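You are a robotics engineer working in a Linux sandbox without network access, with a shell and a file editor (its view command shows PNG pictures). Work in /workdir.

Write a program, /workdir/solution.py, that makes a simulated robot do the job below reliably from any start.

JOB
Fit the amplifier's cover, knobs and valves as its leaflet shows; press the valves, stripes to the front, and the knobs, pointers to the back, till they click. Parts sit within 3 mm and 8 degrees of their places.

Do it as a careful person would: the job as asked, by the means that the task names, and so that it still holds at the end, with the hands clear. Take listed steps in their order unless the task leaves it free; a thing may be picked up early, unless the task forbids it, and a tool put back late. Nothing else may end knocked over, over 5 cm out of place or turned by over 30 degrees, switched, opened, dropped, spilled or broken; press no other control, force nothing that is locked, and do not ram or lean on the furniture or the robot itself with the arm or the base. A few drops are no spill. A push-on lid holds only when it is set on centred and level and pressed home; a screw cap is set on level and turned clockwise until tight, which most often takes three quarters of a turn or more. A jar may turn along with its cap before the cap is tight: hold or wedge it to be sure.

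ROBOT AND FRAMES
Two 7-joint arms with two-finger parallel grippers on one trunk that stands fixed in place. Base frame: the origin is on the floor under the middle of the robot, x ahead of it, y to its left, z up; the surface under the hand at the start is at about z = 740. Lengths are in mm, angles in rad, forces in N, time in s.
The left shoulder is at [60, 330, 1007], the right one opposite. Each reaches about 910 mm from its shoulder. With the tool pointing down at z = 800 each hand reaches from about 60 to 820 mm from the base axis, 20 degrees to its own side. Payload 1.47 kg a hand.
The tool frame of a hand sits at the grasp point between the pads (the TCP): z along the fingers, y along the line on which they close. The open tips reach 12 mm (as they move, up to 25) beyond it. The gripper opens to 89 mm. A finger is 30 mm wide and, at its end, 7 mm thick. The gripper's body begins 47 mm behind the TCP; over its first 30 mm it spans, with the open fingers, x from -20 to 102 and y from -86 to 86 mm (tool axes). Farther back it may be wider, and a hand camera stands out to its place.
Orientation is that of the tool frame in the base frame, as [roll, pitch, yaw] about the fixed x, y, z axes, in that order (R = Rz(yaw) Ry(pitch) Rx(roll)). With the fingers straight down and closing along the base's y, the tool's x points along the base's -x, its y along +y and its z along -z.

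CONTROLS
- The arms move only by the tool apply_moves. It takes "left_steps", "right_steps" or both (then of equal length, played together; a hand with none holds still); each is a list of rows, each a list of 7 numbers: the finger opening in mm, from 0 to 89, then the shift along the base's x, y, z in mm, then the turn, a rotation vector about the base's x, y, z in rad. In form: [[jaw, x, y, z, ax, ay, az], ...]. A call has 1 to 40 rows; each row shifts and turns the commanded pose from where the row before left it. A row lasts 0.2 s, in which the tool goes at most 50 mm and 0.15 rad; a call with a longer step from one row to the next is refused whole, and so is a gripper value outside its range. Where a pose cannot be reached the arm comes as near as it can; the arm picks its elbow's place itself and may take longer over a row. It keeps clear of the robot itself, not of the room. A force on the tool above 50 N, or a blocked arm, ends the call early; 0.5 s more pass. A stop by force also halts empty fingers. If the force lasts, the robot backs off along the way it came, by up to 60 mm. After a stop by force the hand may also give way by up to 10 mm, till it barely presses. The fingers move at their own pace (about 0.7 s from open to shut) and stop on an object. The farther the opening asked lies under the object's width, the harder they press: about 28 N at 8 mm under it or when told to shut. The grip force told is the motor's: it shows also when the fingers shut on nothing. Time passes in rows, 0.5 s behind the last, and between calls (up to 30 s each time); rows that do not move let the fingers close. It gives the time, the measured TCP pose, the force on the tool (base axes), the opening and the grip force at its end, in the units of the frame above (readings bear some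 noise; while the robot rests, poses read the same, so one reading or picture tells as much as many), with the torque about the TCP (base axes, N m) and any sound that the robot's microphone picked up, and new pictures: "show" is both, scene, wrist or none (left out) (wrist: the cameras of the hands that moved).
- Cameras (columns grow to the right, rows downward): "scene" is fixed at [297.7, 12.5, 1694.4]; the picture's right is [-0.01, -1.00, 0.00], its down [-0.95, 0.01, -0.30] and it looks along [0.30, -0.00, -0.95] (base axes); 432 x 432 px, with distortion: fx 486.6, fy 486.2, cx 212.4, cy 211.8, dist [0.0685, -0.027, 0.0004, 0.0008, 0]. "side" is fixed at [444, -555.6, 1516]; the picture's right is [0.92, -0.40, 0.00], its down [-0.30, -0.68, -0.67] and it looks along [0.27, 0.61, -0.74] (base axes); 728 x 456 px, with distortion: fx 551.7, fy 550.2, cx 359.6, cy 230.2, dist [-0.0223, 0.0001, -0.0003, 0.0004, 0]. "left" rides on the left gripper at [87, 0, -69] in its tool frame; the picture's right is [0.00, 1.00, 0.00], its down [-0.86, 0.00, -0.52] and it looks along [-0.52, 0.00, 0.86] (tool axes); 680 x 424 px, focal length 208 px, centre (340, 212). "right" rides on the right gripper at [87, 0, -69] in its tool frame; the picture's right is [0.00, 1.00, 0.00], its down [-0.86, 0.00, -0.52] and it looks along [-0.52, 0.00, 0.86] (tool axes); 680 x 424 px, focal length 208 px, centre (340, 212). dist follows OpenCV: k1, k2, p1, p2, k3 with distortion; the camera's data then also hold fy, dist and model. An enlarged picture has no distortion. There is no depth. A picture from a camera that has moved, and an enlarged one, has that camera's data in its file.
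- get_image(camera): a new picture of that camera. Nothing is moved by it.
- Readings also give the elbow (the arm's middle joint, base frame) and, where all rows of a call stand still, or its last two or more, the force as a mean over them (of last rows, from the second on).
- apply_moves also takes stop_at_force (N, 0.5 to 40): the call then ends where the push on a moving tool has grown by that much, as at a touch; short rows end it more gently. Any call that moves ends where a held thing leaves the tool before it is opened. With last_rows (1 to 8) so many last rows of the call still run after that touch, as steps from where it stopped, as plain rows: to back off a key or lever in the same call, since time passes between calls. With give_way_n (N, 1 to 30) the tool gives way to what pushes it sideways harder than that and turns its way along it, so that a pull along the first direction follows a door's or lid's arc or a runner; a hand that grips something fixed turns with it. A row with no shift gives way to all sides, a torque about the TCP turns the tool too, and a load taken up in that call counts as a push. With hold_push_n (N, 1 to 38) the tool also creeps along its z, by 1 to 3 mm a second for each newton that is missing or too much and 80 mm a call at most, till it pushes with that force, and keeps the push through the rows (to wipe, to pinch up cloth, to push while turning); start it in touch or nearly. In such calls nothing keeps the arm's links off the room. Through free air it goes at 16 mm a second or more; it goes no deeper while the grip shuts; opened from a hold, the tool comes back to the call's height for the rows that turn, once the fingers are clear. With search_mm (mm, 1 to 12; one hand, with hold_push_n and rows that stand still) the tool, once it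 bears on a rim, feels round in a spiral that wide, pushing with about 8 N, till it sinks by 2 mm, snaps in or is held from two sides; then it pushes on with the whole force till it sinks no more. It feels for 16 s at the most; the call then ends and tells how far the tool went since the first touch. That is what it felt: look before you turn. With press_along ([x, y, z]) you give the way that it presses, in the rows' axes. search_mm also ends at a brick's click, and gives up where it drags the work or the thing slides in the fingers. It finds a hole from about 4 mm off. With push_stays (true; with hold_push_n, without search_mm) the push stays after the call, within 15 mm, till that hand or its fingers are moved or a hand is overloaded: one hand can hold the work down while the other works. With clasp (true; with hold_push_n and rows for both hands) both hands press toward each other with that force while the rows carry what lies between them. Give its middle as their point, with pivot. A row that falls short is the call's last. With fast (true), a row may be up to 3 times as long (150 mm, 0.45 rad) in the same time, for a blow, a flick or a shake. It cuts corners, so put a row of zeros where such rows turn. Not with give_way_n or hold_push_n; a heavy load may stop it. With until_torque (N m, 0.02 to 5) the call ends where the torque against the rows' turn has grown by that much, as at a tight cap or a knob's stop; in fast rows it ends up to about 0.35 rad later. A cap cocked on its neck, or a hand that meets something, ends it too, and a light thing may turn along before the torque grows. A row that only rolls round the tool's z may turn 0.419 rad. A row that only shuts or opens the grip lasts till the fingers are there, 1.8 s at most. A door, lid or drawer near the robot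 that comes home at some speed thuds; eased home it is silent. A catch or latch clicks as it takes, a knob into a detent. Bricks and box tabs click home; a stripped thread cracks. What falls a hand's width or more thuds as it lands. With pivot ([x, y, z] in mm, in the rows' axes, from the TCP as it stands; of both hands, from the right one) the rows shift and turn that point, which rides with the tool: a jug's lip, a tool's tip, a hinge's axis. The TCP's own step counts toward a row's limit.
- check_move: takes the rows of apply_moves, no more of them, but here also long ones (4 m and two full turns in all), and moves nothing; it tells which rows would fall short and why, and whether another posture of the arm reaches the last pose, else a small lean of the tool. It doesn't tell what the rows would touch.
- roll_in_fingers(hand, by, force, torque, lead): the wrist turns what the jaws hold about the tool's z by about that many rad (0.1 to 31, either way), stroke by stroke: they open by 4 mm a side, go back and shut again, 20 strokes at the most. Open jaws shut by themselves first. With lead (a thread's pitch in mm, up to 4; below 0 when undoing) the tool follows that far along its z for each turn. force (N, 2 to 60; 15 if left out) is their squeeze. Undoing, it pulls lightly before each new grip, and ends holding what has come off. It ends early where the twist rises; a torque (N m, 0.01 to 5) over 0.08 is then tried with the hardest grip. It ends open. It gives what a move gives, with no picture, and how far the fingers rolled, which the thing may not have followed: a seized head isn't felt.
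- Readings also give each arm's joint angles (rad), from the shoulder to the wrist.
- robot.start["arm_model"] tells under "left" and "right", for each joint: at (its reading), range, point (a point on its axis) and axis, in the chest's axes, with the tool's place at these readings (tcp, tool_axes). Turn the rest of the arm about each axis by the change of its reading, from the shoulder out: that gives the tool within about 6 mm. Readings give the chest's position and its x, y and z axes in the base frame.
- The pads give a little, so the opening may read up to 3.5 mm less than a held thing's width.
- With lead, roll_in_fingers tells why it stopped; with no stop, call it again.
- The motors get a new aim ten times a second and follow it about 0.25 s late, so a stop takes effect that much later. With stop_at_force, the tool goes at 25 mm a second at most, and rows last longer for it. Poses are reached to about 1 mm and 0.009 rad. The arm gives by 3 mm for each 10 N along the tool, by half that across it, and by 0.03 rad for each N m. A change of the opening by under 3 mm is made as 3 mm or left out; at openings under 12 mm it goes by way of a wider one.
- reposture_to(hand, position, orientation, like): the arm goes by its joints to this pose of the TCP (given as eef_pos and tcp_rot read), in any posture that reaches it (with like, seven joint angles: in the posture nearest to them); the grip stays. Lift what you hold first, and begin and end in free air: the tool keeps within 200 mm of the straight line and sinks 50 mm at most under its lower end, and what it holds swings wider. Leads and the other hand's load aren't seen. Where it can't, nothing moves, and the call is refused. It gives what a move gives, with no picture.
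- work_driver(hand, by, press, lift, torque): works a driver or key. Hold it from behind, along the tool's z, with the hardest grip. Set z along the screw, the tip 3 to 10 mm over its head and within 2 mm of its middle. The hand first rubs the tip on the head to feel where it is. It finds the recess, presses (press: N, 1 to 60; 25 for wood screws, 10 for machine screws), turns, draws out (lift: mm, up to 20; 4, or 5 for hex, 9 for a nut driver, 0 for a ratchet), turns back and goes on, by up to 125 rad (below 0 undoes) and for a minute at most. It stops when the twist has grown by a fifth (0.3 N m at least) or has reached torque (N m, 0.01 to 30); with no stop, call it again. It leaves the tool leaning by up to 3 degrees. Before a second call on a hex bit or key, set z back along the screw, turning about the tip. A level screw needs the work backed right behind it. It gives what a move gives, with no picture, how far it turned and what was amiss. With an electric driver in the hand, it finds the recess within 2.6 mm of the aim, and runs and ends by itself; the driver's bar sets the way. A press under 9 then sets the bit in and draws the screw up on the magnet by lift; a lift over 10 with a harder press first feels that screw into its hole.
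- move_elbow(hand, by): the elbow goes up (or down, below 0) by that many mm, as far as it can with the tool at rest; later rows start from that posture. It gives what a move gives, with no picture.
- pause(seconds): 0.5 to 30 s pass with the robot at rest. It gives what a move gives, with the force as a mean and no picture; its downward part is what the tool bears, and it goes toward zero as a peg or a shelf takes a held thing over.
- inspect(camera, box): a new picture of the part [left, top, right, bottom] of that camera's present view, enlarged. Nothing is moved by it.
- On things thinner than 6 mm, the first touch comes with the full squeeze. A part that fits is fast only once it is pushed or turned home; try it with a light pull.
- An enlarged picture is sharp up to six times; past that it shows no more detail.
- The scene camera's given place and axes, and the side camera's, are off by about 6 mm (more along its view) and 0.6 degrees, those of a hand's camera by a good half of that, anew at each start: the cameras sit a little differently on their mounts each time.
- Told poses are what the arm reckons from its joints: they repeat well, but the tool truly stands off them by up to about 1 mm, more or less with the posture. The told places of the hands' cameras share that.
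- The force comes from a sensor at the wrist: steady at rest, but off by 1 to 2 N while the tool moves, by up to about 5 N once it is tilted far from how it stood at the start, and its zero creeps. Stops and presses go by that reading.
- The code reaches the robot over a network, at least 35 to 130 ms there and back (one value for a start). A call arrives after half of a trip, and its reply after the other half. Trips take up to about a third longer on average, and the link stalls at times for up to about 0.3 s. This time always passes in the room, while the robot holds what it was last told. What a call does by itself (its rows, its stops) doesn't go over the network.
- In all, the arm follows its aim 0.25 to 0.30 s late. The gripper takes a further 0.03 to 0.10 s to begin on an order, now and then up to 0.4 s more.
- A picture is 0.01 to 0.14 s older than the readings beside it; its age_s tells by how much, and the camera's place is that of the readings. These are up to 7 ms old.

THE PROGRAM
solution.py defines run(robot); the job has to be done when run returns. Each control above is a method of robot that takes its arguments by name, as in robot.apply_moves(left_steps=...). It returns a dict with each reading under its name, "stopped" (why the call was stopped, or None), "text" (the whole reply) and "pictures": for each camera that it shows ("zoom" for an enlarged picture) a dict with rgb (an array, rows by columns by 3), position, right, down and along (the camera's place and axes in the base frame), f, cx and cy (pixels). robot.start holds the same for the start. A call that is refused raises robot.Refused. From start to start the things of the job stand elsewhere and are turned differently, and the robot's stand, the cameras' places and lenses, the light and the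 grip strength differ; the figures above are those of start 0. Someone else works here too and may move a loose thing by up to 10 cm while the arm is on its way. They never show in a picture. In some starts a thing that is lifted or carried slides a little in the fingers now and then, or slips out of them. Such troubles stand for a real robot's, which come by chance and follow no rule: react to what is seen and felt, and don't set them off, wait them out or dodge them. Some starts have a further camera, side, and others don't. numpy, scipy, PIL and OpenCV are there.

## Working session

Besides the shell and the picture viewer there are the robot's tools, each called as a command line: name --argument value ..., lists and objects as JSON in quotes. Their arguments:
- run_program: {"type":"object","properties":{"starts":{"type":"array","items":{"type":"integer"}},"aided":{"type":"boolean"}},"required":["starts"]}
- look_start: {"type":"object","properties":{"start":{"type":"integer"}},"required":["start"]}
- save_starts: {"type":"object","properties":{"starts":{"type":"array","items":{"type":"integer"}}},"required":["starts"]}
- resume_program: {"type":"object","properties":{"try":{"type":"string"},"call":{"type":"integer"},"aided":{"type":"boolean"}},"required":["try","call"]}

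Start 0 reads:
t: 0.0
left_eef_pos: [427.2, 178.8, 1040.8]
left_tcp_rot: [3.141, 0.0, -3.14]
left_contact_force: [0.0, 0.0, 0.0]
left_ft_torque: [0.0, 0.0, 0.0]
left_grip_width: 88.7
left_gripper_force: 0.1
left_joint angles: [0.686, -0.288, -0.258, 2.114, -0.075, 1.306, -2.683]
left_elbow: [41.9, 362.0, 1302.0]
right_eef_pos: [413.8, -207.2, 1016.5]
right_tcp_rot: [-3.142, 0.0, 3.141]
right_contact_force: [0.0, 0.0, 0.0]
right_ft_torque: [0.0, 0.0, 0.0]
right_grip_width: 88.7
right_gripper_force: 0.0
right_joint angles: [1.384, -0.578, -0.848, 2.227, -0.435, 1.346, -2.414]
right_elbow: [74.0, -466.0, 1270.9]
chest position: [-0.1, 0.1, 1007.1]
chest axes: [[1.0, 0.0004, 0.0], [-0.0004, 1.0, 0.0], [0.0, 0.0, 1.0]]
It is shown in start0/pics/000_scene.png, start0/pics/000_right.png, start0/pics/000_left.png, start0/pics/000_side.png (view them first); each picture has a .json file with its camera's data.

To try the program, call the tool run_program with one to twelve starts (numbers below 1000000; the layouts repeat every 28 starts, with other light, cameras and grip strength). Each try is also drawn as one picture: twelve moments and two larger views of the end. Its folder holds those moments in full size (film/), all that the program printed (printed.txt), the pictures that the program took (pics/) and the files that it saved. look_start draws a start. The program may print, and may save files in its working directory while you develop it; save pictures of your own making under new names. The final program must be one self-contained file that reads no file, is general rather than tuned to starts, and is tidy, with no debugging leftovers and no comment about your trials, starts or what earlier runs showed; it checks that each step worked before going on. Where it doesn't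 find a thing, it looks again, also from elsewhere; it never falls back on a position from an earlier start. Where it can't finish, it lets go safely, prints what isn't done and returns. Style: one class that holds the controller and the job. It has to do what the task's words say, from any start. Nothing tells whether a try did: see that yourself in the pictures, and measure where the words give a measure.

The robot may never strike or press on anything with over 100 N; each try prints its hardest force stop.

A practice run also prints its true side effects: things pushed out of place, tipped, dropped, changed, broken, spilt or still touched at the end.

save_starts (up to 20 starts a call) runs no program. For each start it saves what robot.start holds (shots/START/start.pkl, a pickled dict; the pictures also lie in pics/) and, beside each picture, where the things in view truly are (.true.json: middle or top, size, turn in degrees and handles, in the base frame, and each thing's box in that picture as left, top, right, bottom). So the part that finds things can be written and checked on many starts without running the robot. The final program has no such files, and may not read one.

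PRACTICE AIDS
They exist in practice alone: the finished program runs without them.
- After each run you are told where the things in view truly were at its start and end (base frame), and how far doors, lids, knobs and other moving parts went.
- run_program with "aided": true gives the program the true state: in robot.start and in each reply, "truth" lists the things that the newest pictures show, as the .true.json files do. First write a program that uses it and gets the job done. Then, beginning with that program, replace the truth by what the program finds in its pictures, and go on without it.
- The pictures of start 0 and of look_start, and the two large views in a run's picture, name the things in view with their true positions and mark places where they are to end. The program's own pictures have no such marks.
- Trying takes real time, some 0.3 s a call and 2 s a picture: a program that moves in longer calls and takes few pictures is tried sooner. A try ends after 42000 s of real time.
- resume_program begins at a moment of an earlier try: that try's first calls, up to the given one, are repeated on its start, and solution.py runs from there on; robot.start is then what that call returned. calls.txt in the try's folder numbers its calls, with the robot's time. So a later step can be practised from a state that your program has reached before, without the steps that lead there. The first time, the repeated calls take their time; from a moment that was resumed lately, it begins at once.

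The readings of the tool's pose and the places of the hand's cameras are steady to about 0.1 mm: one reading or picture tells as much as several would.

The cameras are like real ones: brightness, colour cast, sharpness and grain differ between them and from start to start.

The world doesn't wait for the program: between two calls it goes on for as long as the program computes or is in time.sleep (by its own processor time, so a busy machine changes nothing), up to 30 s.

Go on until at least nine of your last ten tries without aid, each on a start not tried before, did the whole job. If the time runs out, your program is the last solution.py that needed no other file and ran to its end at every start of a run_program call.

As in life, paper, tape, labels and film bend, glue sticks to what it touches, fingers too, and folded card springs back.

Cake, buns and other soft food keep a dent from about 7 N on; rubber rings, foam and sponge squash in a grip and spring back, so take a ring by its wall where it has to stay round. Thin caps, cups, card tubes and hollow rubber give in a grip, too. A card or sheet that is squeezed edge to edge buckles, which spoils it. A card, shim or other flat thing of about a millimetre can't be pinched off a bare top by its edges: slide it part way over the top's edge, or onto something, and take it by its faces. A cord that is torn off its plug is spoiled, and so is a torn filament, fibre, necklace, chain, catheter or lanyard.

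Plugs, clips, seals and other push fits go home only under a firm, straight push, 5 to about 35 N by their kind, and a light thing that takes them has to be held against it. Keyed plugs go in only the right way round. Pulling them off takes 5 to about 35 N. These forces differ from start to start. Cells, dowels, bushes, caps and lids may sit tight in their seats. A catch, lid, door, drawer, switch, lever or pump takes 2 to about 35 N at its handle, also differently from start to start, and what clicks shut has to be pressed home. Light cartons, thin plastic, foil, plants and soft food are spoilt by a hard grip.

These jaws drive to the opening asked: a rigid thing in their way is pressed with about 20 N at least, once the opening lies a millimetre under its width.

```bash
cd /workdir && ls -laR . | head -50 && cat start0/pics/*.json | head -150; nproc; free -g; python3 -c "import cv2, scipy, numpy; print(cv2.__version__, scipy.__version__, numpy.__version__)"
```

```text
.:
total 16
drwxr-xr-x  4 agent agent 4096 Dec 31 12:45 .
drwxr-xr-x 22 root  root  4096 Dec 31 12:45 ..
drwxr-xr-x  2 agent agent 4096 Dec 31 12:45 pics
drwxr-xr-x  3 agent agent 4096 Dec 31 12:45 start0

./pics:
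total 8
drwxr-xr-x 2 agent agent 4096 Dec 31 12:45 .
drwxr-xr-x 4 agent agent 4096 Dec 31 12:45 ..

./start0:
total 12
drwxr-xr-x 3 agent agent 4096 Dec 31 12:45 .
drwxr-xr-x 4 agent agent 4096 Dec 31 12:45 ..
drwxr-xr-x 2 agent agent 4096 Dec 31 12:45 pics

./start0/pics:
total 1672
drwxr-xr-x 2 agent agent   4096 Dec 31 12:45 .
drwxr-xr-x 3 agent agent   4096 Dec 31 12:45 ..
-rw-r--r-- 1 agent agent    194 Jan  1  1970 000_left.json
-rw-r--r-- 1 agent agent 417178 Jan  1  1970 000_left.png
-rw-r--r-- 1 agent agent    194 Jan  1  1970 000_right.json
-rw-r--r-- 1 agent agent 412132 Jan  1  1970 000_right.png
-rw-r--r-- 1 agent agent    272 Jan  1  1970 000_scene.json
-rw-r--r-- 1 agent agent 282169 Jan  1  1970 000_scene.png
-rw-r--r-- 1 agent agent    275 Jan  1  1970 000_side.json
-rw-r--r-- 1 agent agent 569395 Jan  1  1970 000_side.png
{"position": [340.9, 179.5, 1108.9], "right": [-0.0024, 1.0, -0.0009], "down": [0.8559, 0.0026, 0.5172], "along": [0.5172, 0.0005, -0.8559], "f": 207.6, "cx": 340.0, "cy": 212.0, "age_s": 0.045}{"position": [327.2, -207.2, 1084.7], "right": [-0.0006, 1.0, -0.001], "down": [0.8557, 0.0011, 0.5175], "along": [0.5175, -0.0005, -0.8557], "f": 207.6, "cx": 340.0, "cy": 212.0, "age_s": 0.03}{"position": [297.7, 12.5, 1694.4], "right": [-0.0133, -0.9999, 0.0], "down": [-0.9536, 0.0127, -0.3007], "along": [0.3007, -0.004, -0.9537], "f": 486.6, "cx": 212.4, "cy": 211.8, "fy": 486.2, "dist": [0.0685, -0.027, 0.0004, 0.0008, 0], "model": "radial", "age_s": 0.041}{"position": [444.0, -555.6, 1516.0], "right": [0.9161, -0.4008, 0.0], "down": [-0.2971, -0.6791, -0.6712], "along": [0.2691, 0.615, -0.7412], "f": 551.7, "cx": 359.6, "cy": 230.2, "fy": 550.2, "dist": [-0.0223, 0.0001, -0.0003, 0.0004, 0], "model": "radial", "age_s": 0.035}2
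               total        used        free      shared  buff/cache   available
Mem:               3           0           3           0           0           3
Swap:              0           0           0
4.12.0 1.16.1 2.3.5
```

View /workdir/start0/pics/000_scene.png

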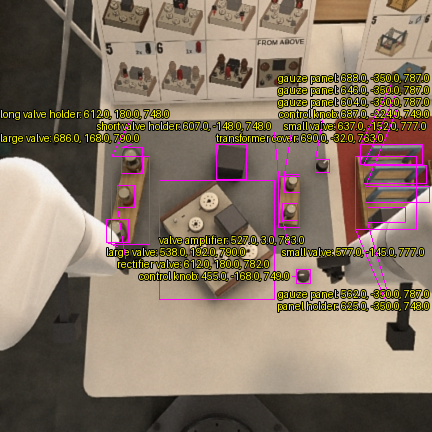

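View /workdir/start0/pics/000_side.png

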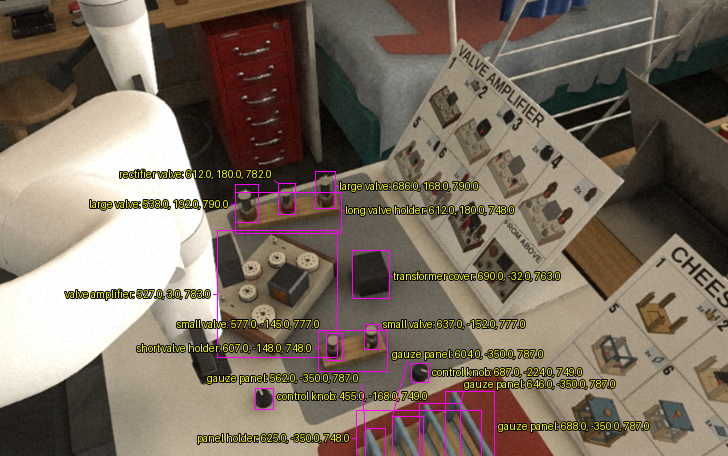

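View /workdir/start0/pics/000_left.png

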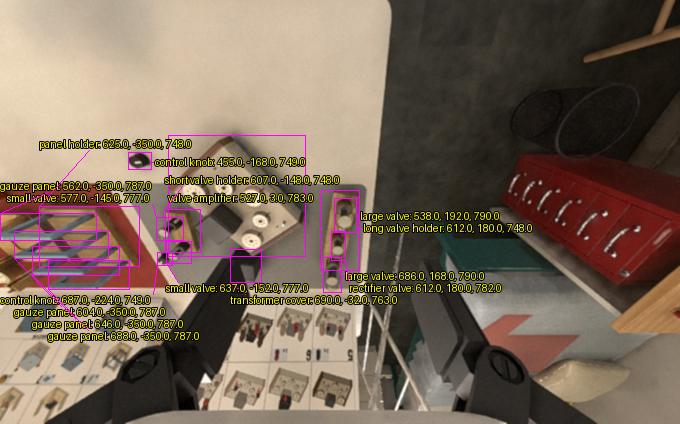

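View /workdir/start0/pics/000_right.png

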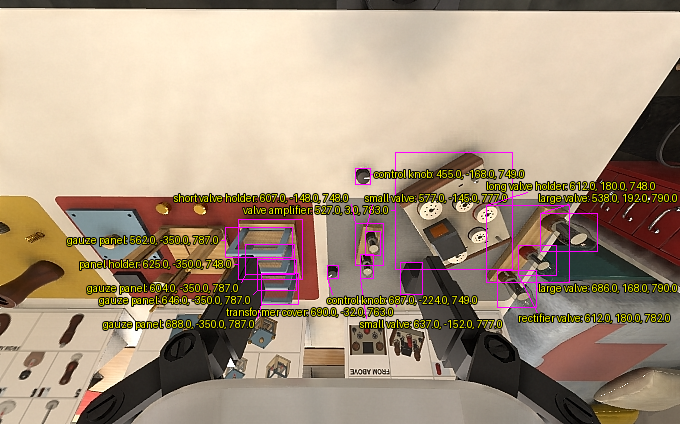

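save_starts --starts '[0,1,2,3,4,5,6,7,8,9,10,11,12,13,14,15,16,17,18,19]'

```text
shots/0: start.pkl, pics/000_scene.true.json, pics/000_right.true.json, pics/000_left.true.json, pics/000_side.true.json
shots/1: start.pkl, pics/000_scene.true.json, pics/000_right.true.json, pics/000_left.true.json, pics/000_side.true.json
shots/2: start.pkl, pics/000_scene.true.json, pics/000_right.true.json, pics/000_left.true.json, pics/000_side.true.json
shots/3: start.pkl, pics/000_scene.true.json, pics/000_right.true.json, pics/000_left.true.json, pics/000_side.true.json
shots/4: start.pkl, pics/000_scene.true.json, pics/000_right.true.json, pics/000_left.true.json, pics/000_side.true.json
shots/5: start.pkl, pics/000_scene.true.json, pics/000_right.true.json, pics/000_left.true.json, pics/000_side.true.json
shots/6: start.pkl, pics/000_scene.true.json, pics/000_right.true.json, pics/000_left.true.json, pics/000_side.true.json
shots/7: start.pkl, pics/000_scene.true.json, pics/000_right.true.json, pics/000_left.true.json, pics/000_side.true.json
shots/8: start.pkl, pics/000_scene.true.json, pics/000_right.true.json, pics/000_left.true.json, pics/000_side.true.json
shots/9: start.pkl, pics/000_scene.true.json, pics/000_right.true.json, pics/000_left.true.json, pics/000_side.true.json
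shots/10: start.pkl, pics/000_scene.true.json, pics/000_right.true.json, pics/000_left.true.json, pics/000_side.true.json
shots/11: start.pkl, pics/000_scene.true.json, pics/000_right.true.json, pics/000_left.true.json, pics/000_side.true.json
shots/12: start.pkl, pics/000_scene.true.json, pics/000_right.true.json, pics/000_left.true.json, pics/000_side.true.json
shots/13: start.pkl, pics/000_scene.true.json, pics/000_right.true.json, pics/000_left.true.json, pics/000_side.true.json
shots/14: start.pkl, pics/000_scene.true.json, pics/000_right.true.json, pics/000_left.true.json, pics/000_side.true.json
shots/15: start.pkl, pics/000_scene.true.json, pics/000_right.true.json, pics/000_left.true.json, pics/000_side.true.json
shots/16: start.pkl, pics/000_scene.true.json, pics/000_right.true.json, pics/000_left.true.json, pics/000_side.true.json
shots/17: start.pkl, pics/000_scene.true.json, pics/000_right.true.json, pics/000_left.true.json, pics/000_side.true.json
shots/18: start.pkl, pics/000_scene.true.json, pics/000_right.true.json, pics/000_left.true.json, pics/000_side.true.json
shots/19: start.pkl, pics/000_scene.true.json, pics/000_right.true.json, pics/000_left.true.json, pics/000_side.true.json
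```

save_starts --starts '[20,21,22,23,24,25,26,27,28,29,30,31,32,33,34,35,36,37,38,39]'

```text
shots/20: start.pkl, pics/000_scene.true.json, pics/000_right.true.json, pics/000_left.true.json, pics/000_side.true.json
shots/21: start.pkl, pics/000_scene.true.json, pics/000_right.true.json, pics/000_left.true.json, pics/000_side.true.json
shots/22: start.pkl, pics/000_scene.true.json, pics/000_right.true.json, pics/000_left.true.json, pics/000_side.true.json
shots/23: start.pkl, pics/000_scene.true.json, pics/000_right.true.json, pics/000_left.true.json, pics/000_side.true.json
shots/24: start.pkl, pics/000_scene.true.json, pics/000_right.true.json, pics/000_left.true.json, pics/000_side.true.json
shots/25: start.pkl, pics/000_scene.true.json, pics/000_right.true.json, pics/000_left.true.json, pics/000_side.true.json
shots/26: start.pkl, pics/000_scene.true.json, pics/000_right.true.json, pics/000_left.true.json, pics/000_side.true.json
shots/27: start.pkl, pics/000_scene.true.json, pics/000_right.true.json, pics/000_left.true.json, pics/000_side.true.json
shots/28: start.pkl, pics/000_scene.true.json, pics/000_right.true.json, pics/000_left.true.json, pics/000_side.true.json
shots/29: start.pkl, pics/000_scene.true.json, pics/000_right.true.json, pics/000_left.true.json, pics/000_side.true.json
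shots/30: start.pkl, pics/000_scene.true.json, pics/000_right.true.json, pics/000_left.true.json, pics/000_side.true.json
shots/31: start.pkl, pics/000_scene.true.json, pics/000_right.true.json, pics/000_left.true.json, pics/000_side.true.json
shots/32: start.pkl, pics/000_scene.true.json, pics/000_right.true.json, pics/000_left.true.json, pics/000_side.true.json
shots/33: start.pkl, pics/000_scene.true.json, pics/000_right.true.json, pics/000_left.true.json, pics/000_side.true.json
shots/34: start.pkl, pics/000_scene.true.json, pics/000_right.true.json, pics/000_left.true.json, pics/000_side.true.json
shots/35: start.pkl, pics/000_scene.true.json, pics/000_right.true.json, pics/000_left.true.json, pics/000_side.true.json
shots/36: start.pkl, pics/000_scene.true.json, pics/000_right.true.json, pics/000_left.true.json, pics/000_side.true.json
shots/37: start.pkl, pics/000_scene.true.json, pics/000_right.true.json, pics/000_left.true.json, pics/000_side.true.json
shots/38: start.pkl, pics/000_scene.true.json, pics/000_right.true.json, pics/000_left.true.json, pics/000_side.true.json
shots/39: start.pkl, pics/000_scene.true.json, pics/000_right.true.json, pics/000_left.true.json, pics/000_side.true.json
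```

```bash
cd /workdir && ls shots/0 shots/0/pics shots/1/pics && python3 -m json.tool shots/0/pics/000_scene.true.json | tr -d ' \n' | sed 's/},/},\n/g'; echo; python3 -c "
import pickle
s=pickle.load(open('shots/0/start.pkl','rb'))
for k,v in s.items():
    if k=='pictures':
        for c,p in v.items(): print(c,{a:(b.shape if hasattr(b,'shape') else b) for a,b in p.items()})
    else: print(k,v)
"
```

```text
shots/0:
pics
start.pkl

shots/0/pics:
000_left.json
000_left.png
000_left.true.json
000_right.json
000_right.png
000_right.true.json
000_scene.json
000_scene.png
000_scene.true.json
000_side.json
000_side.png
000_side.true.json

shots/1/pics:
000_left.json
000_left.png
000_left.true.json
000_right.json
000_right.png
000_right.true.json
000_scene.json
000_scene.png
000_scene.true.json
000_side.json
000_side.png
000_side.true.json
{"time_s":0.0,"things":[{"name":"valveamplifier","centre":[527.0,3.0,783.0],"size":[190.0,136.0,86.0],"yaw":-144.0,"tilt":0,"foot_top_z":[740.0,826.0],"box":[159,180,274,299]},
{"name":"transformercover","centre":[690.0,-32.0,763.0],"size":[56.0,50.0,47.0],"yaw":81.0,"tilt":0,"foot_top_z":[740.0,787.0],"box":[216,144,246,179]},
{"name":"largevalve","centre":[686.0,168.0,790.0],"size":[38.0,38.0,88.0],"yaw":-59.0,"tilt":0,"foot_top_z":[746.0,834.0],"box":[121,147,142,173]},
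{"name":"largevalve","centre":[538.0,192.0,790.0],"size":[38.0,38.0,88.0],"yaw":-154.0,"tilt":0,"foot_top_z":[746.0,834.0],"box":[106,219,128,242]},
{"name":"rectifiervalve","centre":[612.0,180.0,782.0],"size":[28.0,28.0,72.0],"yaw":-129.0,"tilt":0,"foot_top_z":[746.0,818.0],"box":[117,185,134,207]},
{"name":"smallvalve","centre":[637.0,-152.0,777.0],"size":[23.0,23.0,63.0],"yaw":-47.0,"tilt":0,"foot_top_z":[746.0,809.0],"box":[284,174,299,192]},
{"name":"smallvalve","centre":[577.0,-145.0,777.0],"size":[23.0,23.0,63.0],"yaw":-132.0,"tilt":0,"foot_top_z":[746.0,809.0],"box":[282,203,297,220]},
{"name":"controlknob","centre":[687.0,-224.0,749.0],"size":[26.0,26.0,17.0],"yaw":-139.0,"tilt":0,"foot_top_z":[740.0,757.0],"box":[315,159,329,172]},
{"name":"controlknob","centre":[455.0,-168.0,749.0],"size":[26.0,26.0,17.0],"yaw":4.0,"tilt":0,"foot_top_z":[740.0,757.0],"box":[296,269,310,283]},
{"name":"gauzepanel","centre":[562.0,-350.0,787.0],"size":[95.0,7.0,85.0],"yaw":-90.0,"tilt":0,"foot_top_z":[745.0,830.0],"box":[367,207,405,222]},
{"name":"gauzepanel","centre":[604.0,-350.0,787.0],"size":[95.0,7.0,85.0],"yaw":-90.0,"tilt":0,"foot_top_z":[745.0,830.0],"box":[365,186,429,202]},
{"name":"shortvalveholder","centre":[607.0,-148.0,748.0],"size":[38.0,100.0,16.0],"yaw":-97.0,"tilt":0,"foot_top_z":[740.0,756.0],"box":[278,176,299,227]},
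{"name":"longvalveholder","centre":[612.0,180.0,748.0],"size":[48.0,196.0,16.0],"yaw":-99.0,"tilt":0,"foot_top_z":[740.0,756.0],"box":[111,156,149,244]},
{"name":"gauzepanel","centre":[646.0,-350.0,787.0],"size":[95.0,7.0,85.0],"yaw":-90.0,"tilt":0,"foot_top_z":[745.0,830.0],"box":[363,165,426,183]},
{"name":"panelholder","centre":[625.0,-350.0,748.0],"size":[108.0,152.0,17.0],"yaw":-90.0,"tilt":0,"foot_top_z":[740.0,757.0],"box":[355,156,416,229]},
{"name":"gauzepanel","centre":[688.0,-350.0,787.0],"size":[95.0,7.0,85.0],"yaw":-90.0,"tilt":0,"foot_top_z":[745.0,830.0],"box":[360,144,422,164]}]}
stopped None
text t: 0.0
left_eef_pos: [427.2, 178.8, 1040.8]
left_tcp_rot: [3.141, 0.0, -3.14]
left_contact_force: [0.0, 0.0, 0.0]
left_ft_torque: [0.0, 0.0, 0.0]
left_grip_width: 88.7
left_gripper_force: 0.1
left_joint angles: [0.686, -0.288, -0.258, 2.114, -0.075, 1.306, -2.683]
left_elbow: [41.9, 362.0, 1302.0]
right_eef_pos: [413.8, -207.2, 1016.5]
right_tcp_rot: [-3.142, 0.0, 3.141]
right_contact_force: [0.0, 0.0, 0.0]
right_ft_torque: [0.0, 0.0, 0.0]
right_grip_width: 88.7
right_gripper_force: 0.0
right_joint angles: [1.384, -0.578, -0.848, 2.227, -0.435, 1.346, -2.414]
right_elbow: [74.0, -466.0, 1270.9]
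chest position: [-0.1, 0.1, 1007.1]
chest axes: [[1.0, 0.0004, 0.0], [-0.0004, 1.0, 0.0], [0.0, 0.0, 1.0]]
t 0.0
left_eef_pos [427.2, 178.8, 1040.8]
left_tcp_rot [3.141, 0.0, -3.14]
left_contact_force [0.0, 0.0, 0.0]
left_ft_torque [0.0, 0.0, 0.0]
left_grip_width 88.7
left_gripper_force 0.1
left_joint angles [0.686, -0.288, -0.258, 2.114, -0.075, 1.306, -2.683]
left_elbow [41.9, 362.0, 1302.0]
right_eef_pos [413.8, -207.2, 1016.5]
right_tcp_rot [-3.142, 0.0, 3.141]
right_contact_force [0.0, 0.0, 0.0]
right_ft_torque [0.0, 0.0, 0.0]
right_grip_width 88.7
right_gripper_force 0.0
right_joint angles [1.384, -0.578, -0.848, 2.227, -0.435, 1.346, -2.414]
right_elbow [74.0, -466.0, 1270.9]
chest position [-0.1, 0.1, 1007.1]
chest axes [[1.0, 0.0004, 0.0], [-0.0004, 1.0, 0.0], [0.0, 0.0, 1.0]]
scene {'position': (3,), 'right': (3,), 'down': (3,), 'along': (3,), 'f': 486.6, 'cx': 212.4, 'cy': 211.8, 'fy': 486.2, 'dist': (5,), 'model': 'radial', 'age_s': 0.041, 'rgb': (432, 432, 3)}
right {'position': (3,), 'right': (3,), 'down': (3,), 'along': (3,), 'f': 207.6, 'cx': 340.0, 'cy': 212.0, 'age_s': 0.03, 'rgb': (424, 680, 3)}
left {'position': (3,), 'right': (3,), 'down': (3,), 'along': (3,), 'f': 207.6, 'cx': 340.0, 'cy': 212.0, 'age_s': 0.045, 'rgb': (424, 680, 3)}
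side {'position': (3,), 'right': (3,), 'down': (3,), 'along': (3,), 'f': 551.7, 'cx': 359.6, 'cy': 230.2, 'fy': 550.2, 'dist': (5,), 'model': 'radial', 'age_s': 0.035, 'rgb': (456, 728, 3)}
arm_model {'left': {'at': [0.68539, -0.28746, -0.25744, 2.11447, -0.07522, 1.3062, -2.68187], 'range': [[-3.05433, 3.05433], [-2.02458, 2.05949], [-3.05433, 3.05433], [-0.05236, 3.15905], [-3.05433, 3.05433], [-1.65806, 3.10669], [-3.05433, 3.05433]], 'point': [[60.0, 330.0, 0.0], [60.0, 330.0, 0.0], [-4.3, 382.6, 281.0], [41.9, 362.1, 295.4], [359.1, 212.3, 280.4], [359.1, 212.3, 280.4], [427.3, 178.8, 183.4]], 'axis': [[0.0, 0.0, -1.0], [0.633, 0.7742, 0.0], [0.2195, -0.1794, -0.959], [0.4231, 0.9032, -0.0722], [-0.8659, 0.4265, 0.2614], [0.4419, 0.8971, 0.0004], [-0.0002, -0.0003, 1.0]], 'slides': [False, False, False, False, False, False, False], 'tcp': [427.3, 178.8, 33.6], 'tool_axes': [[-1.0, -0.002, -0.0002], [-0.002, 1.0, 0.0003], [0.0002, 0.0003, -1.0]]}, 'right': {'at': [1.38335, -0.57805, -0.84753, 2.22617, -0.43424, 1.34495, -2.41414], 'range': [[-3.05433, 3.05433], [-2.02458, 2.05949], [-3.05433, 3.05433], [-0.05236, 3.15905], [-3.05433, 3.05433], [-1.65806, 3.10669], [-3.05433, 3.05433]], 'point': [[60.0, -330.0, 0.0], [60.0, -330.0, 0.0], [30.2, -487.3, 245.4], [74.3, -466.0, 264.4], [357.0, -257.9, 256.3], [357.0, -257.9, 256.3], [413.8, -207.3, 159.3]], 'axis': [[0.0, 0.0, 1.0], [-0.9825, 0.1863, 0.0], [-0.1018, -0.5369, 0.8375], [-0.5333, 0.7401, 0.4096], [0.7278, 0.6482, -0.2237], [-0.6652, 0.7467, -0.0004], [0.0005, -0.0001, -1.0]], 'slides': [False, False, False, False, False, False, False], 'tcp': [413.8, -207.4, 9.5], 'tool_axes': [[-1.0, -0.0003, -0.0005], [-0.0003, 1.0, -0.0001], [0.0005, -0.0001, -1.0]]}}
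```

```bash
cd /workdir && mkdir -p dev view && cat > dev/lay.py <<'E'
import json,pickle,glob,sys
for s in range(40):
    th={}
    for f in glob.glob(f'shots/{s}/pics/*.true.json'):
        for t in json.load(open(f))['things']:
            th[(t['name'],tuple(t['centre']))]=t
    st=pickle.load(open(f'shots/{s}/start.pkl','rb'))
    o=[]
    ab={'valve amplifier':'AMP','transformer cover':'C','large valve':'L','rectifier valve':'R','small valve':'S','control knob':'K','short valve holder':'sh','long valve holder':'lh'}
    other=set()
    for k in sorted(th):
        t=th[k]
        if t['name'] in ab:
            if ab[t['name']] in 'LRS': continue
            o.append(f"{ab[t['name']]}({t['centre'][0]:.0f},{t['centre'][1]:.0f},{t['yaw']:.0f})")
        else: other.add(t['name'])
    a=[t for t in th.values() if t['name']=='valve amplifier'][0]
    print(s,list(st['pictures'])[-1],a['size'],a['foot_top_z'],' '.join(o),len(th),len(other))
E
python3 dev/lay.py
python3 - <<'E'
import cv2,numpy as np
for k in range(2):
    ims=[cv2.imread(f'/workdir/shots/{s}/pics/000_scene.png') for s in range(12*k,12*k+12)]
    print([i.shape for i in ims])
    cv2.imwrite(f'/workdir/view/m{k}.png',np.vstack([np.hstack(ims[i*4:i*4+4]) for i in range(3)]))
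E
```

```text
0 side [190.0, 136.0, 86.0] [740.0, 826.0] K(455,-168,4) K(687,-224,-139) lh(612,180,-99) sh(607,-148,-97) C(690,-32,81) AMP(527,3,-144) 16 2
1 side [190.0, 136.0, 86.0] [740.0, 826.0] K(465,-278,-30) K(693,-245,-115) lh(634,86,-94) sh(563,-248,-103) C(773,-180,167) AMP(594,-90,144) 16 2
2 side [190.0, 136.0, 86.0] [740.0, 826.0] K(560,-138,-106) K(607,-150,11) lh(467,232,-81) sh(448,-83,-94) C(713,-53,-67) AMP(521,52,-89) 16 2
3 side [190.0, 136.0, 86.0] [740.0, 826.0] K(593,-196,-46) K(670,-166,-131) sh(596,-94,-97) C(740,-138,-95) AMP(686,49,-5) 12 1
4 side [190.0, 136.0, 86.0] [740.0, 826.0] K(469,-111,0) K(641,-242,-151) lh(547,181,-95) sh(636,-159,-88) C(416,21,139) AMP(633,-1,-106) 16 2
5 side [190.0, 136.0, 86.0] [740.0, 826.0] K(595,-119,-29) K(627,-186,-154) sh(463,-95,-89) C(659,9,64) AMP(503,93,179) 16 3
6 side [190.0, 136.0, 86.0] [740.0, 826.0] K(575,-284,-53) K(675,-277,-148) lh(556,103,-94) sh(540,-200,-90) C(648,-204,-143) AMP(443,-49,-28) 16 2
7 side [190.0, 136.0, 86.0] [740.0, 826.0] K(440,-171,-24) K(618,-233,38) lh(563,192,-87) sh(590,-150,-90) C(708,-47,-114) AMP(502,-15,-157) 16 2
8 side [190.0, 136.0, 86.0] [740.0, 826.0] K(474,-93,-31) K(665,-133,-154) C(523,80,149) AMP(696,71,-87) 10 1
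9 side [190.0, 136.0, 86.0] [740.0, 826.0] K(443,-185,-66) K(568,-175,-133) lh(566,154,-124) sh(510,-72,-127) C(722,181,38) AMP(690,-86,-92) 16 2
10 side [190.0, 136.0, 86.0] [740.0, 826.0] K(672,-182,-68) K(783,-51,-142) lh(692,210,-93) C(772,-158,178) AMP(600,52,24) 13 2
11 side [190.0, 136.0, 86.0] [740.0, 826.0] K(647,48,-24) K(706,47,8) lh(636,337,-81) sh(526,1,-88) C(620,118,-113) AMP(459,156,51) 16 2
12 side [190.0, 136.0, 86.0] [740.0, 826.0] K(649,137,-60) K(697,52,-121) sh(508,213,-94) C(480,107,-81) AMP(691,296,70) 16 3
13 side [190.0, 136.0, 86.0] [740.0, 826.0] K(550,-150,-146) K(661,-242,-5) lh(606,194,-84) sh(477,-70,-126) C(462,-178,45) AMP(650,15,-96) 16 2
14 side [190.0, 136.0, 86.0] [740.0, 826.0] K(474,-107,-129) K(527,-184,-49) sh(590,-104,-84) C(698,101,-88) AMP(525,54,-37) 16 3
15 side [190.0, 136.0, 86.0] [740.0, 826.0] K(439,-172,-5) K(447,-46,-144) lh(541,222,-100) sh(533,-85,-96) C(322,-127,-169) AMP(685,-68,-85) 16 2
16 side [190.0, 136.0, 86.0] [740.0, 826.0] K(487,-155,-50) K(737,-102,-45) lh(628,180,-103) sh(626,-144,-86) C(738,8,-71) AMP(513,3,-172) 16 2
17 side [190.0, 136.0, 86.0] [740.0, 826.0] K(474,-304,1) K(631,-234,-105) lh(585,87,-79) sh(503,-232,-91) C(726,-258,125) AMP(578,-85,-78) 16 2
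18 side [190.0, 136.0, 86.0] [740.0, 826.0] K(584,-246,-26) K(732,-176,-95) lh(577,167,-103) sh(625,-120,-89) C(748,-87,-159) AMP(583,2,6) 16 2
19 side [190.0, 136.0, 86.0] [740.0, 826.0] K(594,-249,-31) K(672,-190,-88) lh(677,190,-99) C(750,82,-84) AMP(552,15,154) 16 3
20 side [190.0, 136.0, 86.0] [740.0, 826.0] K(545,-225,-39) K(641,-295,-163) sh(678,-200,-97) C(783,-159,-37) AMP(524,-33,150) 16 3
21 side [190.0, 136.0, 86.0] [740.0, 826.0] K(683,-241,-36) K(696,-188,-135) lh(544,157,-98) sh(534,-155,-91) C(777,-6,-6) AMP(598,-14,-169) 16 2
22 side [190.0, 136.0, 86.0] [740.0, 826.0] K(524,-243,-67) K(673,-248,-110) sh(589,-149,-88) C(704,-156,-156) AMP(619,15,-95) 16 3
23 side [190.0, 136.0, 86.0] [740.0, 826.0] K(412,-212,62) K(604,-240,-129) lh(546,189,-97) sh(618,-152,-95) C(424,15,-15) AMP(590,-10,161) 15 2
24 side [190.0, 136.0, 86.0] [740.0, 826.0] K(471,-219,-8) K(617,-222,-130) sh(624,-148,-81) C(442,-70,-44) AMP(668,-21,11) 16 3
25 side [190.0, 136.0, 86.0] [740.0, 826.0] K(502,-125,-56) K(619,-211,-112) lh(544,179,-79) sh(594,-134,-80) C(774,-144,156) AMP(600,23,-4) 16 2
26 side [190.0, 136.0, 86.0] [740.0, 826.0] K(595,-165,-41) K(785,-48,-127) lh(615,217,-107) sh(619,-92,-97) C(793,51,1) AMP(620,48,-158) 13 1
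27 side [190.0, 136.0, 86.0] [740.0, 826.0] K(385,-11,-51) K(721,-47,67) lh(483,181,-95) sh(472,61,-59) C(741,-160,105) AMP(676,110,-94) 16 2
28 side [190.0, 136.0, 86.0] [740.0, 826.0] K(455,-168,4) K(687,-224,-139) lh(612,180,-99) sh(607,-148,-97) C(690,-32,81) AMP(527,3,-144) 12 1
29 side [190.0, 136.0, 86.0] [740.0, 826.0] K(465,-278,-30) K(693,-245,-115) lh(634,86,-94) sh(563,-248,-103) C(773,-180,167) AMP(594,-90,144) 16 2
30 side [190.0, 136.0, 86.0] [740.0, 826.0] K(560,-138,-106) K(607,-150,11) lh(467,232,-81) sh(448,-83,-94) C(713,-53,-67) AMP(521,52,-89) 16 2
31 side [190.0, 136.0, 86.0] [740.0, 826.0] K(593,-196,-46) K(670,-166,-131) sh(596,-94,-97) C(740,-138,-95) AMP(686,49,-5) 16 3
32 side [190.0, 136.0, 86.0] [740.0, 826.0] K(469,-111,0) K(641,-242,-151) lh(547,181,-95) sh(636,-159,-88) C(416,21,139) AMP(633,-1,-106) 16 2
33 side [190.0, 136.0, 86.0] [740.0, 826.0] K(595,-119,-29) K(626,-186,-154) sh(463,-95,-89) C(659,8,64) AMP(503,93,179) 16 3
34 side [190.0, 136.0, 86.0] [740.0, 826.0] K(575,-284,-53) K(675,-277,-148) sh(540,-200,-90) C(648,-204,-143) AMP(443,-49,-28) 16 3
35 side [190.0, 136.0, 86.0] [740.0, 826.0] K(440,-171,-24) K(618,-233,38) lh(563,192,-87) sh(590,-150,-90) C(708,-47,-114) AMP(502,-15,-157) 16 2
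36 side [190.0, 136.0, 86.0] [740.0, 826.0] K(474,-93,-31) K(665,-133,-154) lh(629,229,-87) C(523,80,149) AMP(696,71,-87) 16 3
37 side [190.0, 136.0, 86.0] [740.0, 826.0] K(443,-185,-66) K(568,-175,-133) sh(510,-72,-127) C(722,181,38) AMP(690,-86,-92) 16 3
38 side [190.0, 136.0, 86.0] [740.0, 826.0] K(672,-182,-68) K(783,-51,-142) lh(692,210,-93) sh(677,-98,-86) C(772,-158,178) AMP(600,52,24) 16 3
39 side [190.0, 136.0, 86.0] [740.0, 826.0] K(647,49,-24) K(706,47,8) lh(636,337,-81) sh(526,1,-88) C(620,118,-113) AMP(459,156,51) 16 2
[(432, 432, 3), (432, 432, 3), (432, 432, 3), (432, 432, 3), (432, 432, 3), (432, 432, 3), (432, 432, 3), (432, 432, 3), (432, 432, 3), (432, 432, 3), (432, 432, 3), (432, 432, 3)]
[(432, 432, 3), (432, 432, 3), (432, 432, 3), (432, 432, 3), (432, 432, 3), (432, 432, 3), (432, 432, 3), (432, 432, 3), (432, 432, 3), (432, 432, 3), (432, 432, 3), (432, 432, 3)]
```

View /workdir/view/m0.png

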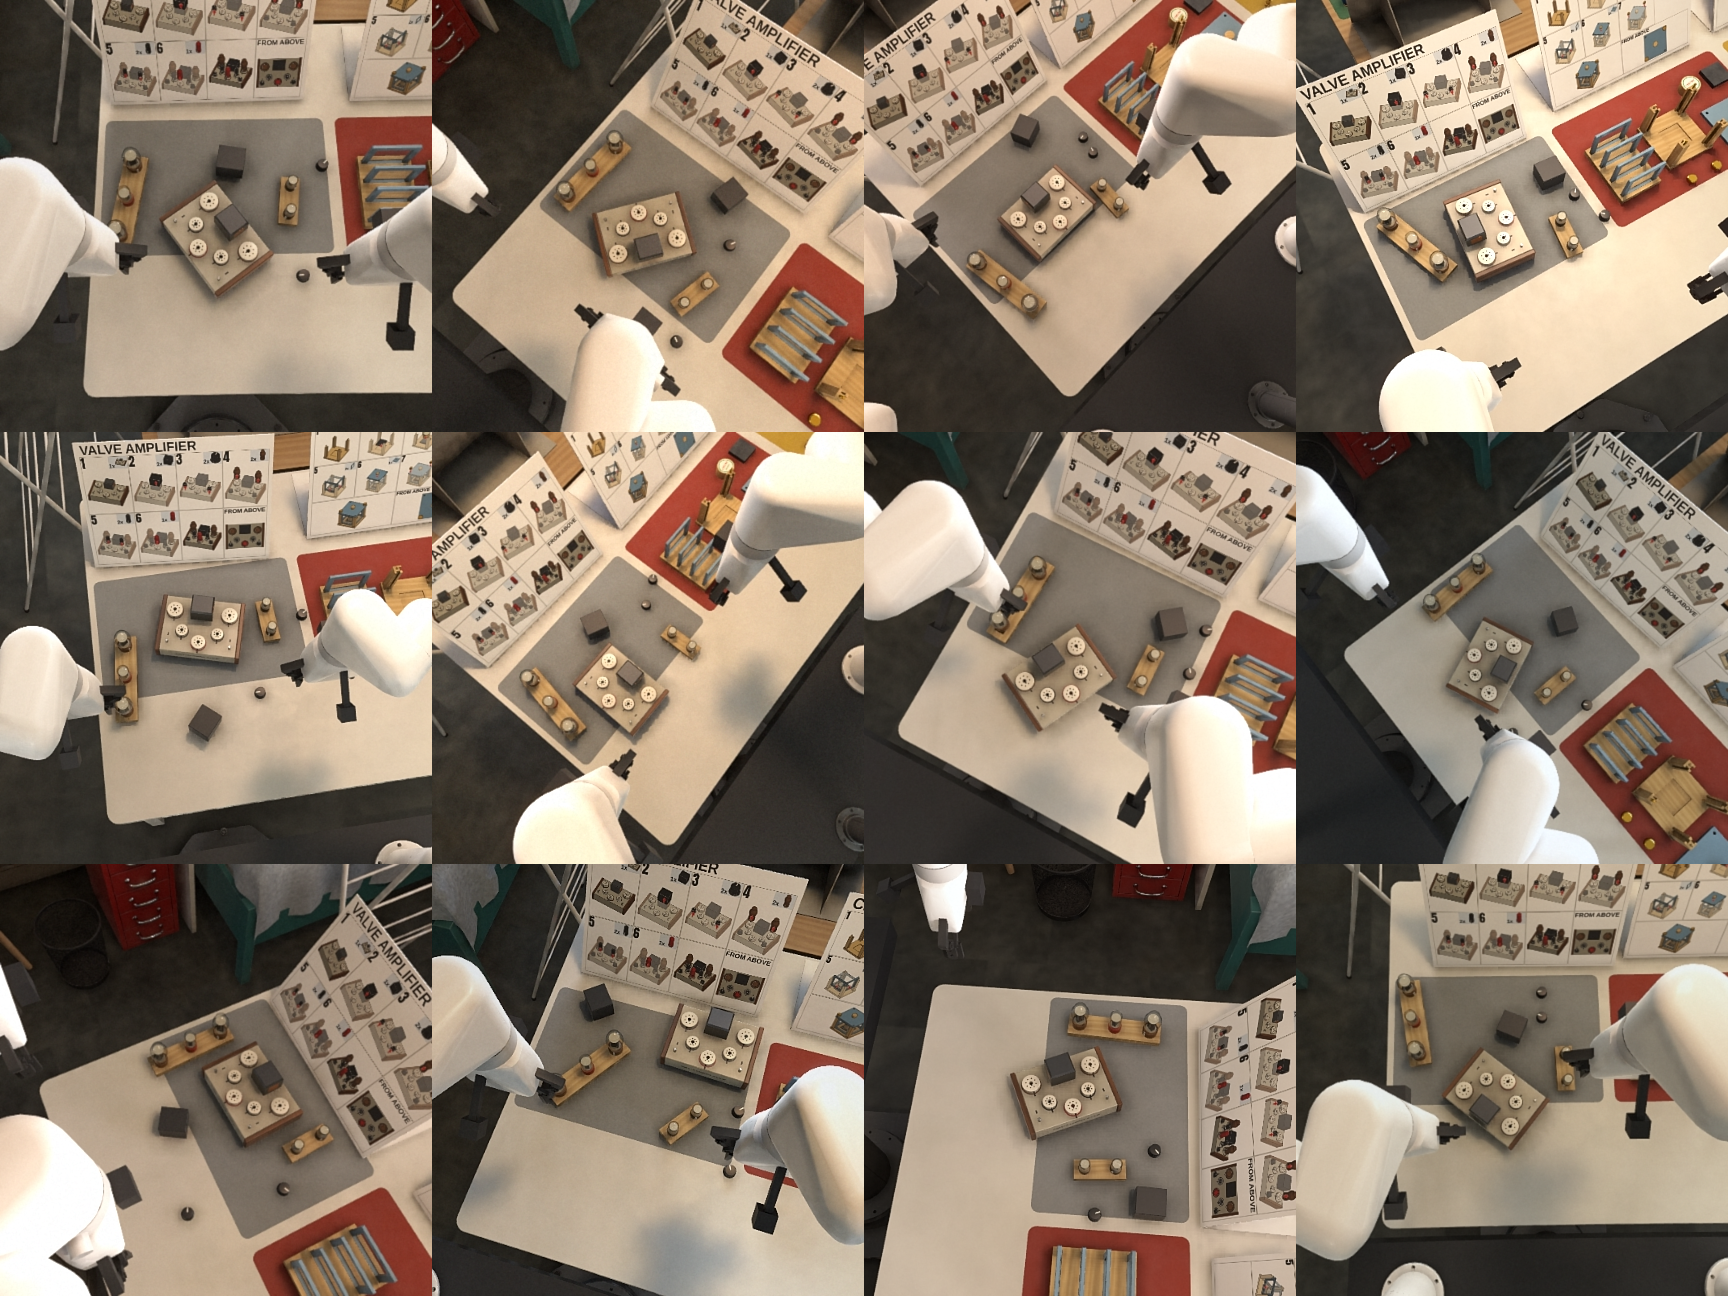

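```bash
cd /workdir && python3 - <<'E'
import pickle,numpy as np
np.set_printoptions(precision=2,suppress=True)
for s in range(0,40,2):
    st=pickle.load(open(f'shots/{s}/start.pkl','rb'))
    p=st['pictures']
    print(s,p['scene']['position'],p['scene']['along'],p['scene']['f'],p['side']['position'] if 'side' in p else None,p['left']['f'],p['right']['f'],st['left_eef_pos'],st['right_eef_pos'],st['chest position'], st['left_tcp_rot'][2],st['right_tcp_rot'][2])
E
cat > solution.py <<'E'
import numpy as np, cv2, pickle
def run(robot):
    print(robot.start.get('truth'))
    print([m for m in dir(robot) if not m.startswith('_')])
    for box in [(70,0,275,140),(80,20,180,80),(170,15,270,75),(85,75,185,135),(175,70,275,130),(145,150,255,240)]:
        r=robot.inspect(camera='scene',box=list(box))
        z=r['pictures']['zoom']
        print({k:(v if k!='rgb' else v.shape) for k,v in z.items()})
    print(r['text'])
E
```

```text
0 [ 297.7   12.5 1694.4] [ 0.3  -0.   -0.95] 486.6 [ 444.  -555.6 1516. ] 207.6 207.6 [427.2, 178.8, 1040.8] [413.8, -207.2, 1016.5] [-0.1, 0.1, 1007.1] -3.14 3.141
2 [ 275.4  201.2 1747.6] [ 0.2  -0.2  -0.96] 436.4 [  112.  -1170.   1866.6] 207.6 207.6 [564.3, 314.5, 1012.8] [379.9, -94.4, 1072.6] [-0.0, 0.1, 1006.9] -3.14 -3.141
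4 [ 152.9   59.2 2004.9] [ 0.34 -0.05 -0.94] 583.0 [ 425.8  657.2 1343.5] 207.6 207.6 [402.0, 229.5, 1081.2] [420.0, -194.7, 1013.6] [-0.1, -0.0, 1007.0] -3.14 -3.142
6 [ 351.2 -128.5 1725.4] [ 0.17  0.09 -0.98] 465.3 [ 784.3  521.5 1364.9] 207.6 207.6 [482.8, 99.3, 1003.8] [402.1, -229.1, 1049.5] [-0.2, -0.1, 1007.1] -3.141 -3.14
8 [ 466.1 -220.9 1642.9] [ 0.18  0.37 -0.91] 448.4 [ 430.3  522.7 1524.5] 207.6 207.6 [356.5, 162.2, 1108.7] [377.2, -105.1, 1086.1] [0.1, -0.1, 1007.0] -3.14 -3.14
10 [ 630.9 -385.6 1853.9] [-0.03  0.39 -0.92] 583.0 [ 429.1  358.9 1657.7] 207.6 207.6 [405.5, 223.1, 1045.9] [459.7, -657.7, 1069.3] [0.0, 0.0, 1007.1] -3.14 3.142
12 [ 430.4  261.9 1775.6] [ 0.11  0.05 -0.99] 418.9 [ 886.7 -142.2 1602.9] 207.6 207.6 [429.3, 470.0, 1110.2] [462.5, -10.1, 1011.7] [0.1, 0.0, 1007.1] -3.141 3.141
14 [ 388.8  235.5 1680. ] [ 0.2  -0.27 -0.94] 444.8 [1055.4  428.6 1858.9] 207.6 207.6 [346.5, 182.1, 1109.7] [445.4, -126.1, 1053.0] [0.0, 0.0, 1007.0] -3.141 -3.142
16 [ 297.1   32.5 1693.4] [ 0.29 -0.01 -0.96] 474.1 [ 809.7 -389.7 1572.2] 207.6 207.6 [430.5, 170.0, 1010.9] [424.8, -183.4, 1078.0] [0.1, -0.0, 1007.1] -3.14 -3.141
18 [ 427.1 -253.8 1654. ] [ 0.21  0.31 -0.93] 455.1 [ 239.   886.8 1485.6] 207.6 207.6 [373.8, 115.5, 1087.3] [424.6, -183.5, 1076.1] [0.1, -0.0, 1007.1] 3.141 3.141
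20 [ 347.4  -83.  1730.5] [ 0.25  0.04 -0.97] 448.9 [1047.3 -215.6 1605.4] 207.6 207.6 [437.5, 150.7, 1019.9] [590.3, -288.3, 1004.7] [-0.0, -0.0, 1007.0] 3.142 -3.14
22 [ 418.5  138.  1688. ] [ 0.2  -0.22 -0.95] 431.0 [1061.8  549.2 1782.6] 207.6 207.6 [441.3, 139.5, 1027.9] [573.0, -287.1, 1000.4] [-0.0, -0.1, 1007.0] 3.141 -3.141
24 [ 171.8   35.8 1975.4] [ 0.38 -0.04 -0.93] 583.0 [ 481.8 -611.4 1426. ] 207.6 207.6 [362.8, 147.7, 1090.2] [411.7, -211.7, 1023.3] [0.2, 0.0, 1007.0] 3.14 -3.14
26 [ 339.5 -112.8 1663.3] [ 0.3   0.21 -0.93] 455.3 [ 469.6  659.2 1408.4] 207.6 207.6 [398.5, 236.2, 1040.2] [366.8, -137.6, 1086.0] [-0.0, 0.1, 1007.0] -3.14 -3.14
28 [ 363.1  223.6 1677.6] [ 0.26 -0.29 -0.92] 438.1 [ 318.  -673.1 1324.3] 207.6 207.6 [361.8, 149.4, 1088.6] [372.9, -118.3, 1101.1] [0.0, -0.1, 1007.2] -3.141 -3.14
30 [ 358.9  138.6 1757.7] [ 0.12 -0.12 -0.99] 415.7 [ 278.1  668.  1464.5] 207.6 207.6 [394.0, 243.1, 1077.1] [381.5, -89.4, 1081.0] [0.1, 0.1, 1007.0] -3.14 -3.142
32 [ 349.6  -53.6 1703.6] [ 0.24  0.14 -0.96] 466.1 [ 288.1  631.7 1313.9] 207.6 207.6 [402.4, 227.9, 1032.6] [469.2, -224.1, 1000.3] [0.0, -0.0, 1006.9] -3.14 3.139
34 [ 297.3  -16.4 1711.9] [ 0.21 -0.05 -0.98] 443.9 [ 358.9  564.9 1395.7] 207.6 207.6 [363.7, 145.1, 1104.8] [491.1, -301.4, 1018.1] [-0.2, -0.1, 1006.8] -3.141 -3.142
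36 [ 420.5   -3.3 1676.3] [ 0.26  0.12 -0.96] 538.6 [ 335.6  998.2 1467.9] 207.6 207.6 [387.4, 252.9, 1056.6] [437.0, -150.6, 1037.0] [0.0, 0.0, 1006.8] -3.14 3.142
38 [ 376.5   -4.6 1677.9] [ 0.29  0.07 -0.95] 502.9 [ 245.5  886.7 1561.7] 207.6 207.6 [454.9, 239.2, 1057.0] [422.1, -189.6, 1040.6] [0.0, 0.1, 1007.0] -3.14 3.141
```

run_program --starts '[4]' --aided true

```text
start 4: the program ran to its end; ended at 0 s after 6 calls; force stops 0; side effects: none; picture: runs/003_start4/film.png
truly, at the start (base frame, mm): valve amplifier middle [633.0, -1.0, 783.0], turned -106.0 degrees; transformer cover middle [416.0, 21.0, 763.0], turned 139.0 degrees; large valve middle [621.0, 174.0, 790.0], turned -55.0 degrees; large valve middle [472.0, 187.0, 790.0], turned -150.0 degrees; rectifier valve middle [547.0, 181.0, 782.0], turned -125.0 degrees; small valve middle [666.0, -158.0, 777.0], turned -38.0 degrees; small valve middle [606.0, -160.0, 777.0], turned -123.0 degrees; control knob middle [641.0, -242.0, 749.0], turned -151.0 degrees; control knob middle [469.0, -111.0, 749.0], turned 0.0 degrees; gauze panel middle [562.0, -350.0, 787.0], turned -90.0 degrees; gauze panel middle [604.0, -350.0, 787.0], turned -90.0 degrees; short valve holder middle [636.0, -159.0, 748.0], turned -88.0 degrees; gauze panel middle [646.0, -350.0, 787.0], turned -90.0 degrees; long valve holder middle [547.0, 181.0, 748.0], turned -95.0 degrees; panel holder middle [625.0, -350.0, 748.0], turned -90.0 degrees; gauze panel middle [688.0, -350.0, 787.0], turned -90.0 degrees
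truly, at the end (base frame, mm): valve amplifier middle [633.0, -1.0, 783.0], turned -106.0 degrees; transformer cover middle [416.0, 21.0, 763.0], turned 139.0 degrees; large valve middle [621.0, 174.0, 790.0], turned -55.0 degrees; large valve middle [472.0, 187.0, 790.0], turned -150.0 degrees; rectifier valve middle [547.0, 181.0, 782.0], turned -125.0 degrees; small valve middle [666.0, -158.0, 777.0], turned -38.0 degrees; small valve middle [606.0, -160.0, 777.0], turned -123.0 degrees; control knob middle [641.0, -242.0, 749.0], turned -151.0 degrees; control knob middle [469.0, -111.0, 749.0], turned 0.0 degrees; gauze panel middle [562.0, -350.0, 787.0], turned -90.0 degrees; gauze panel middle [604.0, -350.0, 787.0], turned -90.0 degrees; short valve holder middle [636.0, -159.0, 748.0], turned -88.0 degrees; gauze panel middle [646.0, -350.0, 787.0], turned -90.0 degrees; long valve holder middle [547.0, 181.0, 748.0], turned -95.0 degrees; panel holder middle [625.0, -350.0, 748.0], turned -90.0 degrees; gauze panel middle [688.0, -350.0, 787.0], turned -90.0 degrees
_top_z': [745.0, 830.0]}, {'name': 'gauze panel', 'centre': [604.0, -350.0, 787.0], 'size': [95.0, 7.0, 85.0], 'yaw': -90.0, 'tilt': 0, 'foot_top_z': [745.0, 830.0]}, {'name': 'short valve holder', 'centre': [636.0, -159.0, 748.0], 'size': [38.0, 100.0, 16.0], 'yaw': -88.0, 'tilt': 0, 'foot_top_z': [740.0, 756.0]}, {'name': 'gauze panel', 'centre': [646.0, -350.0, 787.0], 'size': [95.0, 7.0, 85.0], 'yaw': -90.0, 'tilt': 0, 'foot_top_z': [745.0, 830.0]}, {'name': 'long valve holder', 'centre': [547.0, 181.0, 748.0], 'size': [48.0, 196.0, 16.0], 'yaw': -95.0, 'tilt': 0, 'foot_top_z': [740.0, 756.0]}, {'name': 'panel holder', 'centre': [625.0, -350.0, 748.0], 'size': [108.0, 152.0, 17.0], 'yaw':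 -90.0, 'tilt': 0, 'foot_top_z': [740.0, 757.0]}, {'name': 'gauze panel', 'centre': [688.0, -350.0, 787.0], 'size': [95.0, 7.0, 85.0], 'yaw': -90.0, 'tilt': 0, 'foot_top_z': [745.0, 830.0]}]
['Refused', 'start']
{'position': array([ 152.9,   59.2, 2004.9]), 'right': array([-0.1465, -0.9892,  0.    ]), 'down': array([-0.9301,  0.1378, -0.3404]), 'along': array([ 0.3367, -0.0499, -0.9403]), 'f': 1232.8, 'cx': 299.8, 'cy': 466.5, 'age_s': 0.09, 'rgb': (432, 432, 3)}
{'position': array([ 152.9,   59.2, 2004.9]), 'right': array([-0.1465, -0.9892,  0.    ]), 'down': array([-0.9301,  0.1378, -0.3404]), 'along': array([ 0.3367, -0.0499, -0.9403]), 'f': 2532.0, 'cx': 571.8, 'cy': 914.6, 'age_s': 0.073, 'rgb': (432, 432, 3)}
{'position': array([ 152.9,   59.2, 2004.9]), 'right': array([-0.1465, -0.9892,  0.    ]), 'down': array([-0.9301,  0.1378, -0.3404]), 'along': array([ 0.3367, -0.0499, -0.9403]), 'f': 2527.8, 'cx': 183.2, 'cy': 935.7, 'age_s': 0.056, 'rgb': (432, 432, 3)}
{'position': array([ 152.9,   59.2, 2004.9]), 'right': array([-0.1465, -0.9892,  0.    ]), 'down': array([-0.9301,  0.1378, -0.3404]), 'along': array([ 0.3367, -0.0499, -0.9403]), 'f': 2527.8, 'cx': 550.5, 'cy': 677.8, 'age_s': 0.096, 'rgb': (432, 432, 3)}
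{'position': array([ 152.9,   59.2, 2004.9]), 'right': array([-0.1465, -0.9892,  0.    ]), 'down': array([-0.9301,  0.1378, -0.3404]), 'along': array([ 0.3367, -0.0499, -0.9403]), 'f': 2523.8, 'cx': 161.4, 'cy': 698.8, 'age_s': 0.079, 'rgb': (432, 432, 3)}
{'position': array([ 152.9,   59.2, 2004.9]), 'right': array([-0.1465, -0.9892,  0.    ]), 'down': array([-0.9301,  0.1378, -0.3404]), 'along': array([ 0.3367, -0.0499, -0.9403]), 'f': 2290.9, 'cx': 264.5, 'cy': 281.9, 'age_s': 0.052, 'rgb': (432, 432, 3)}
3.93 times; it has an f, cx and cy of its own
```

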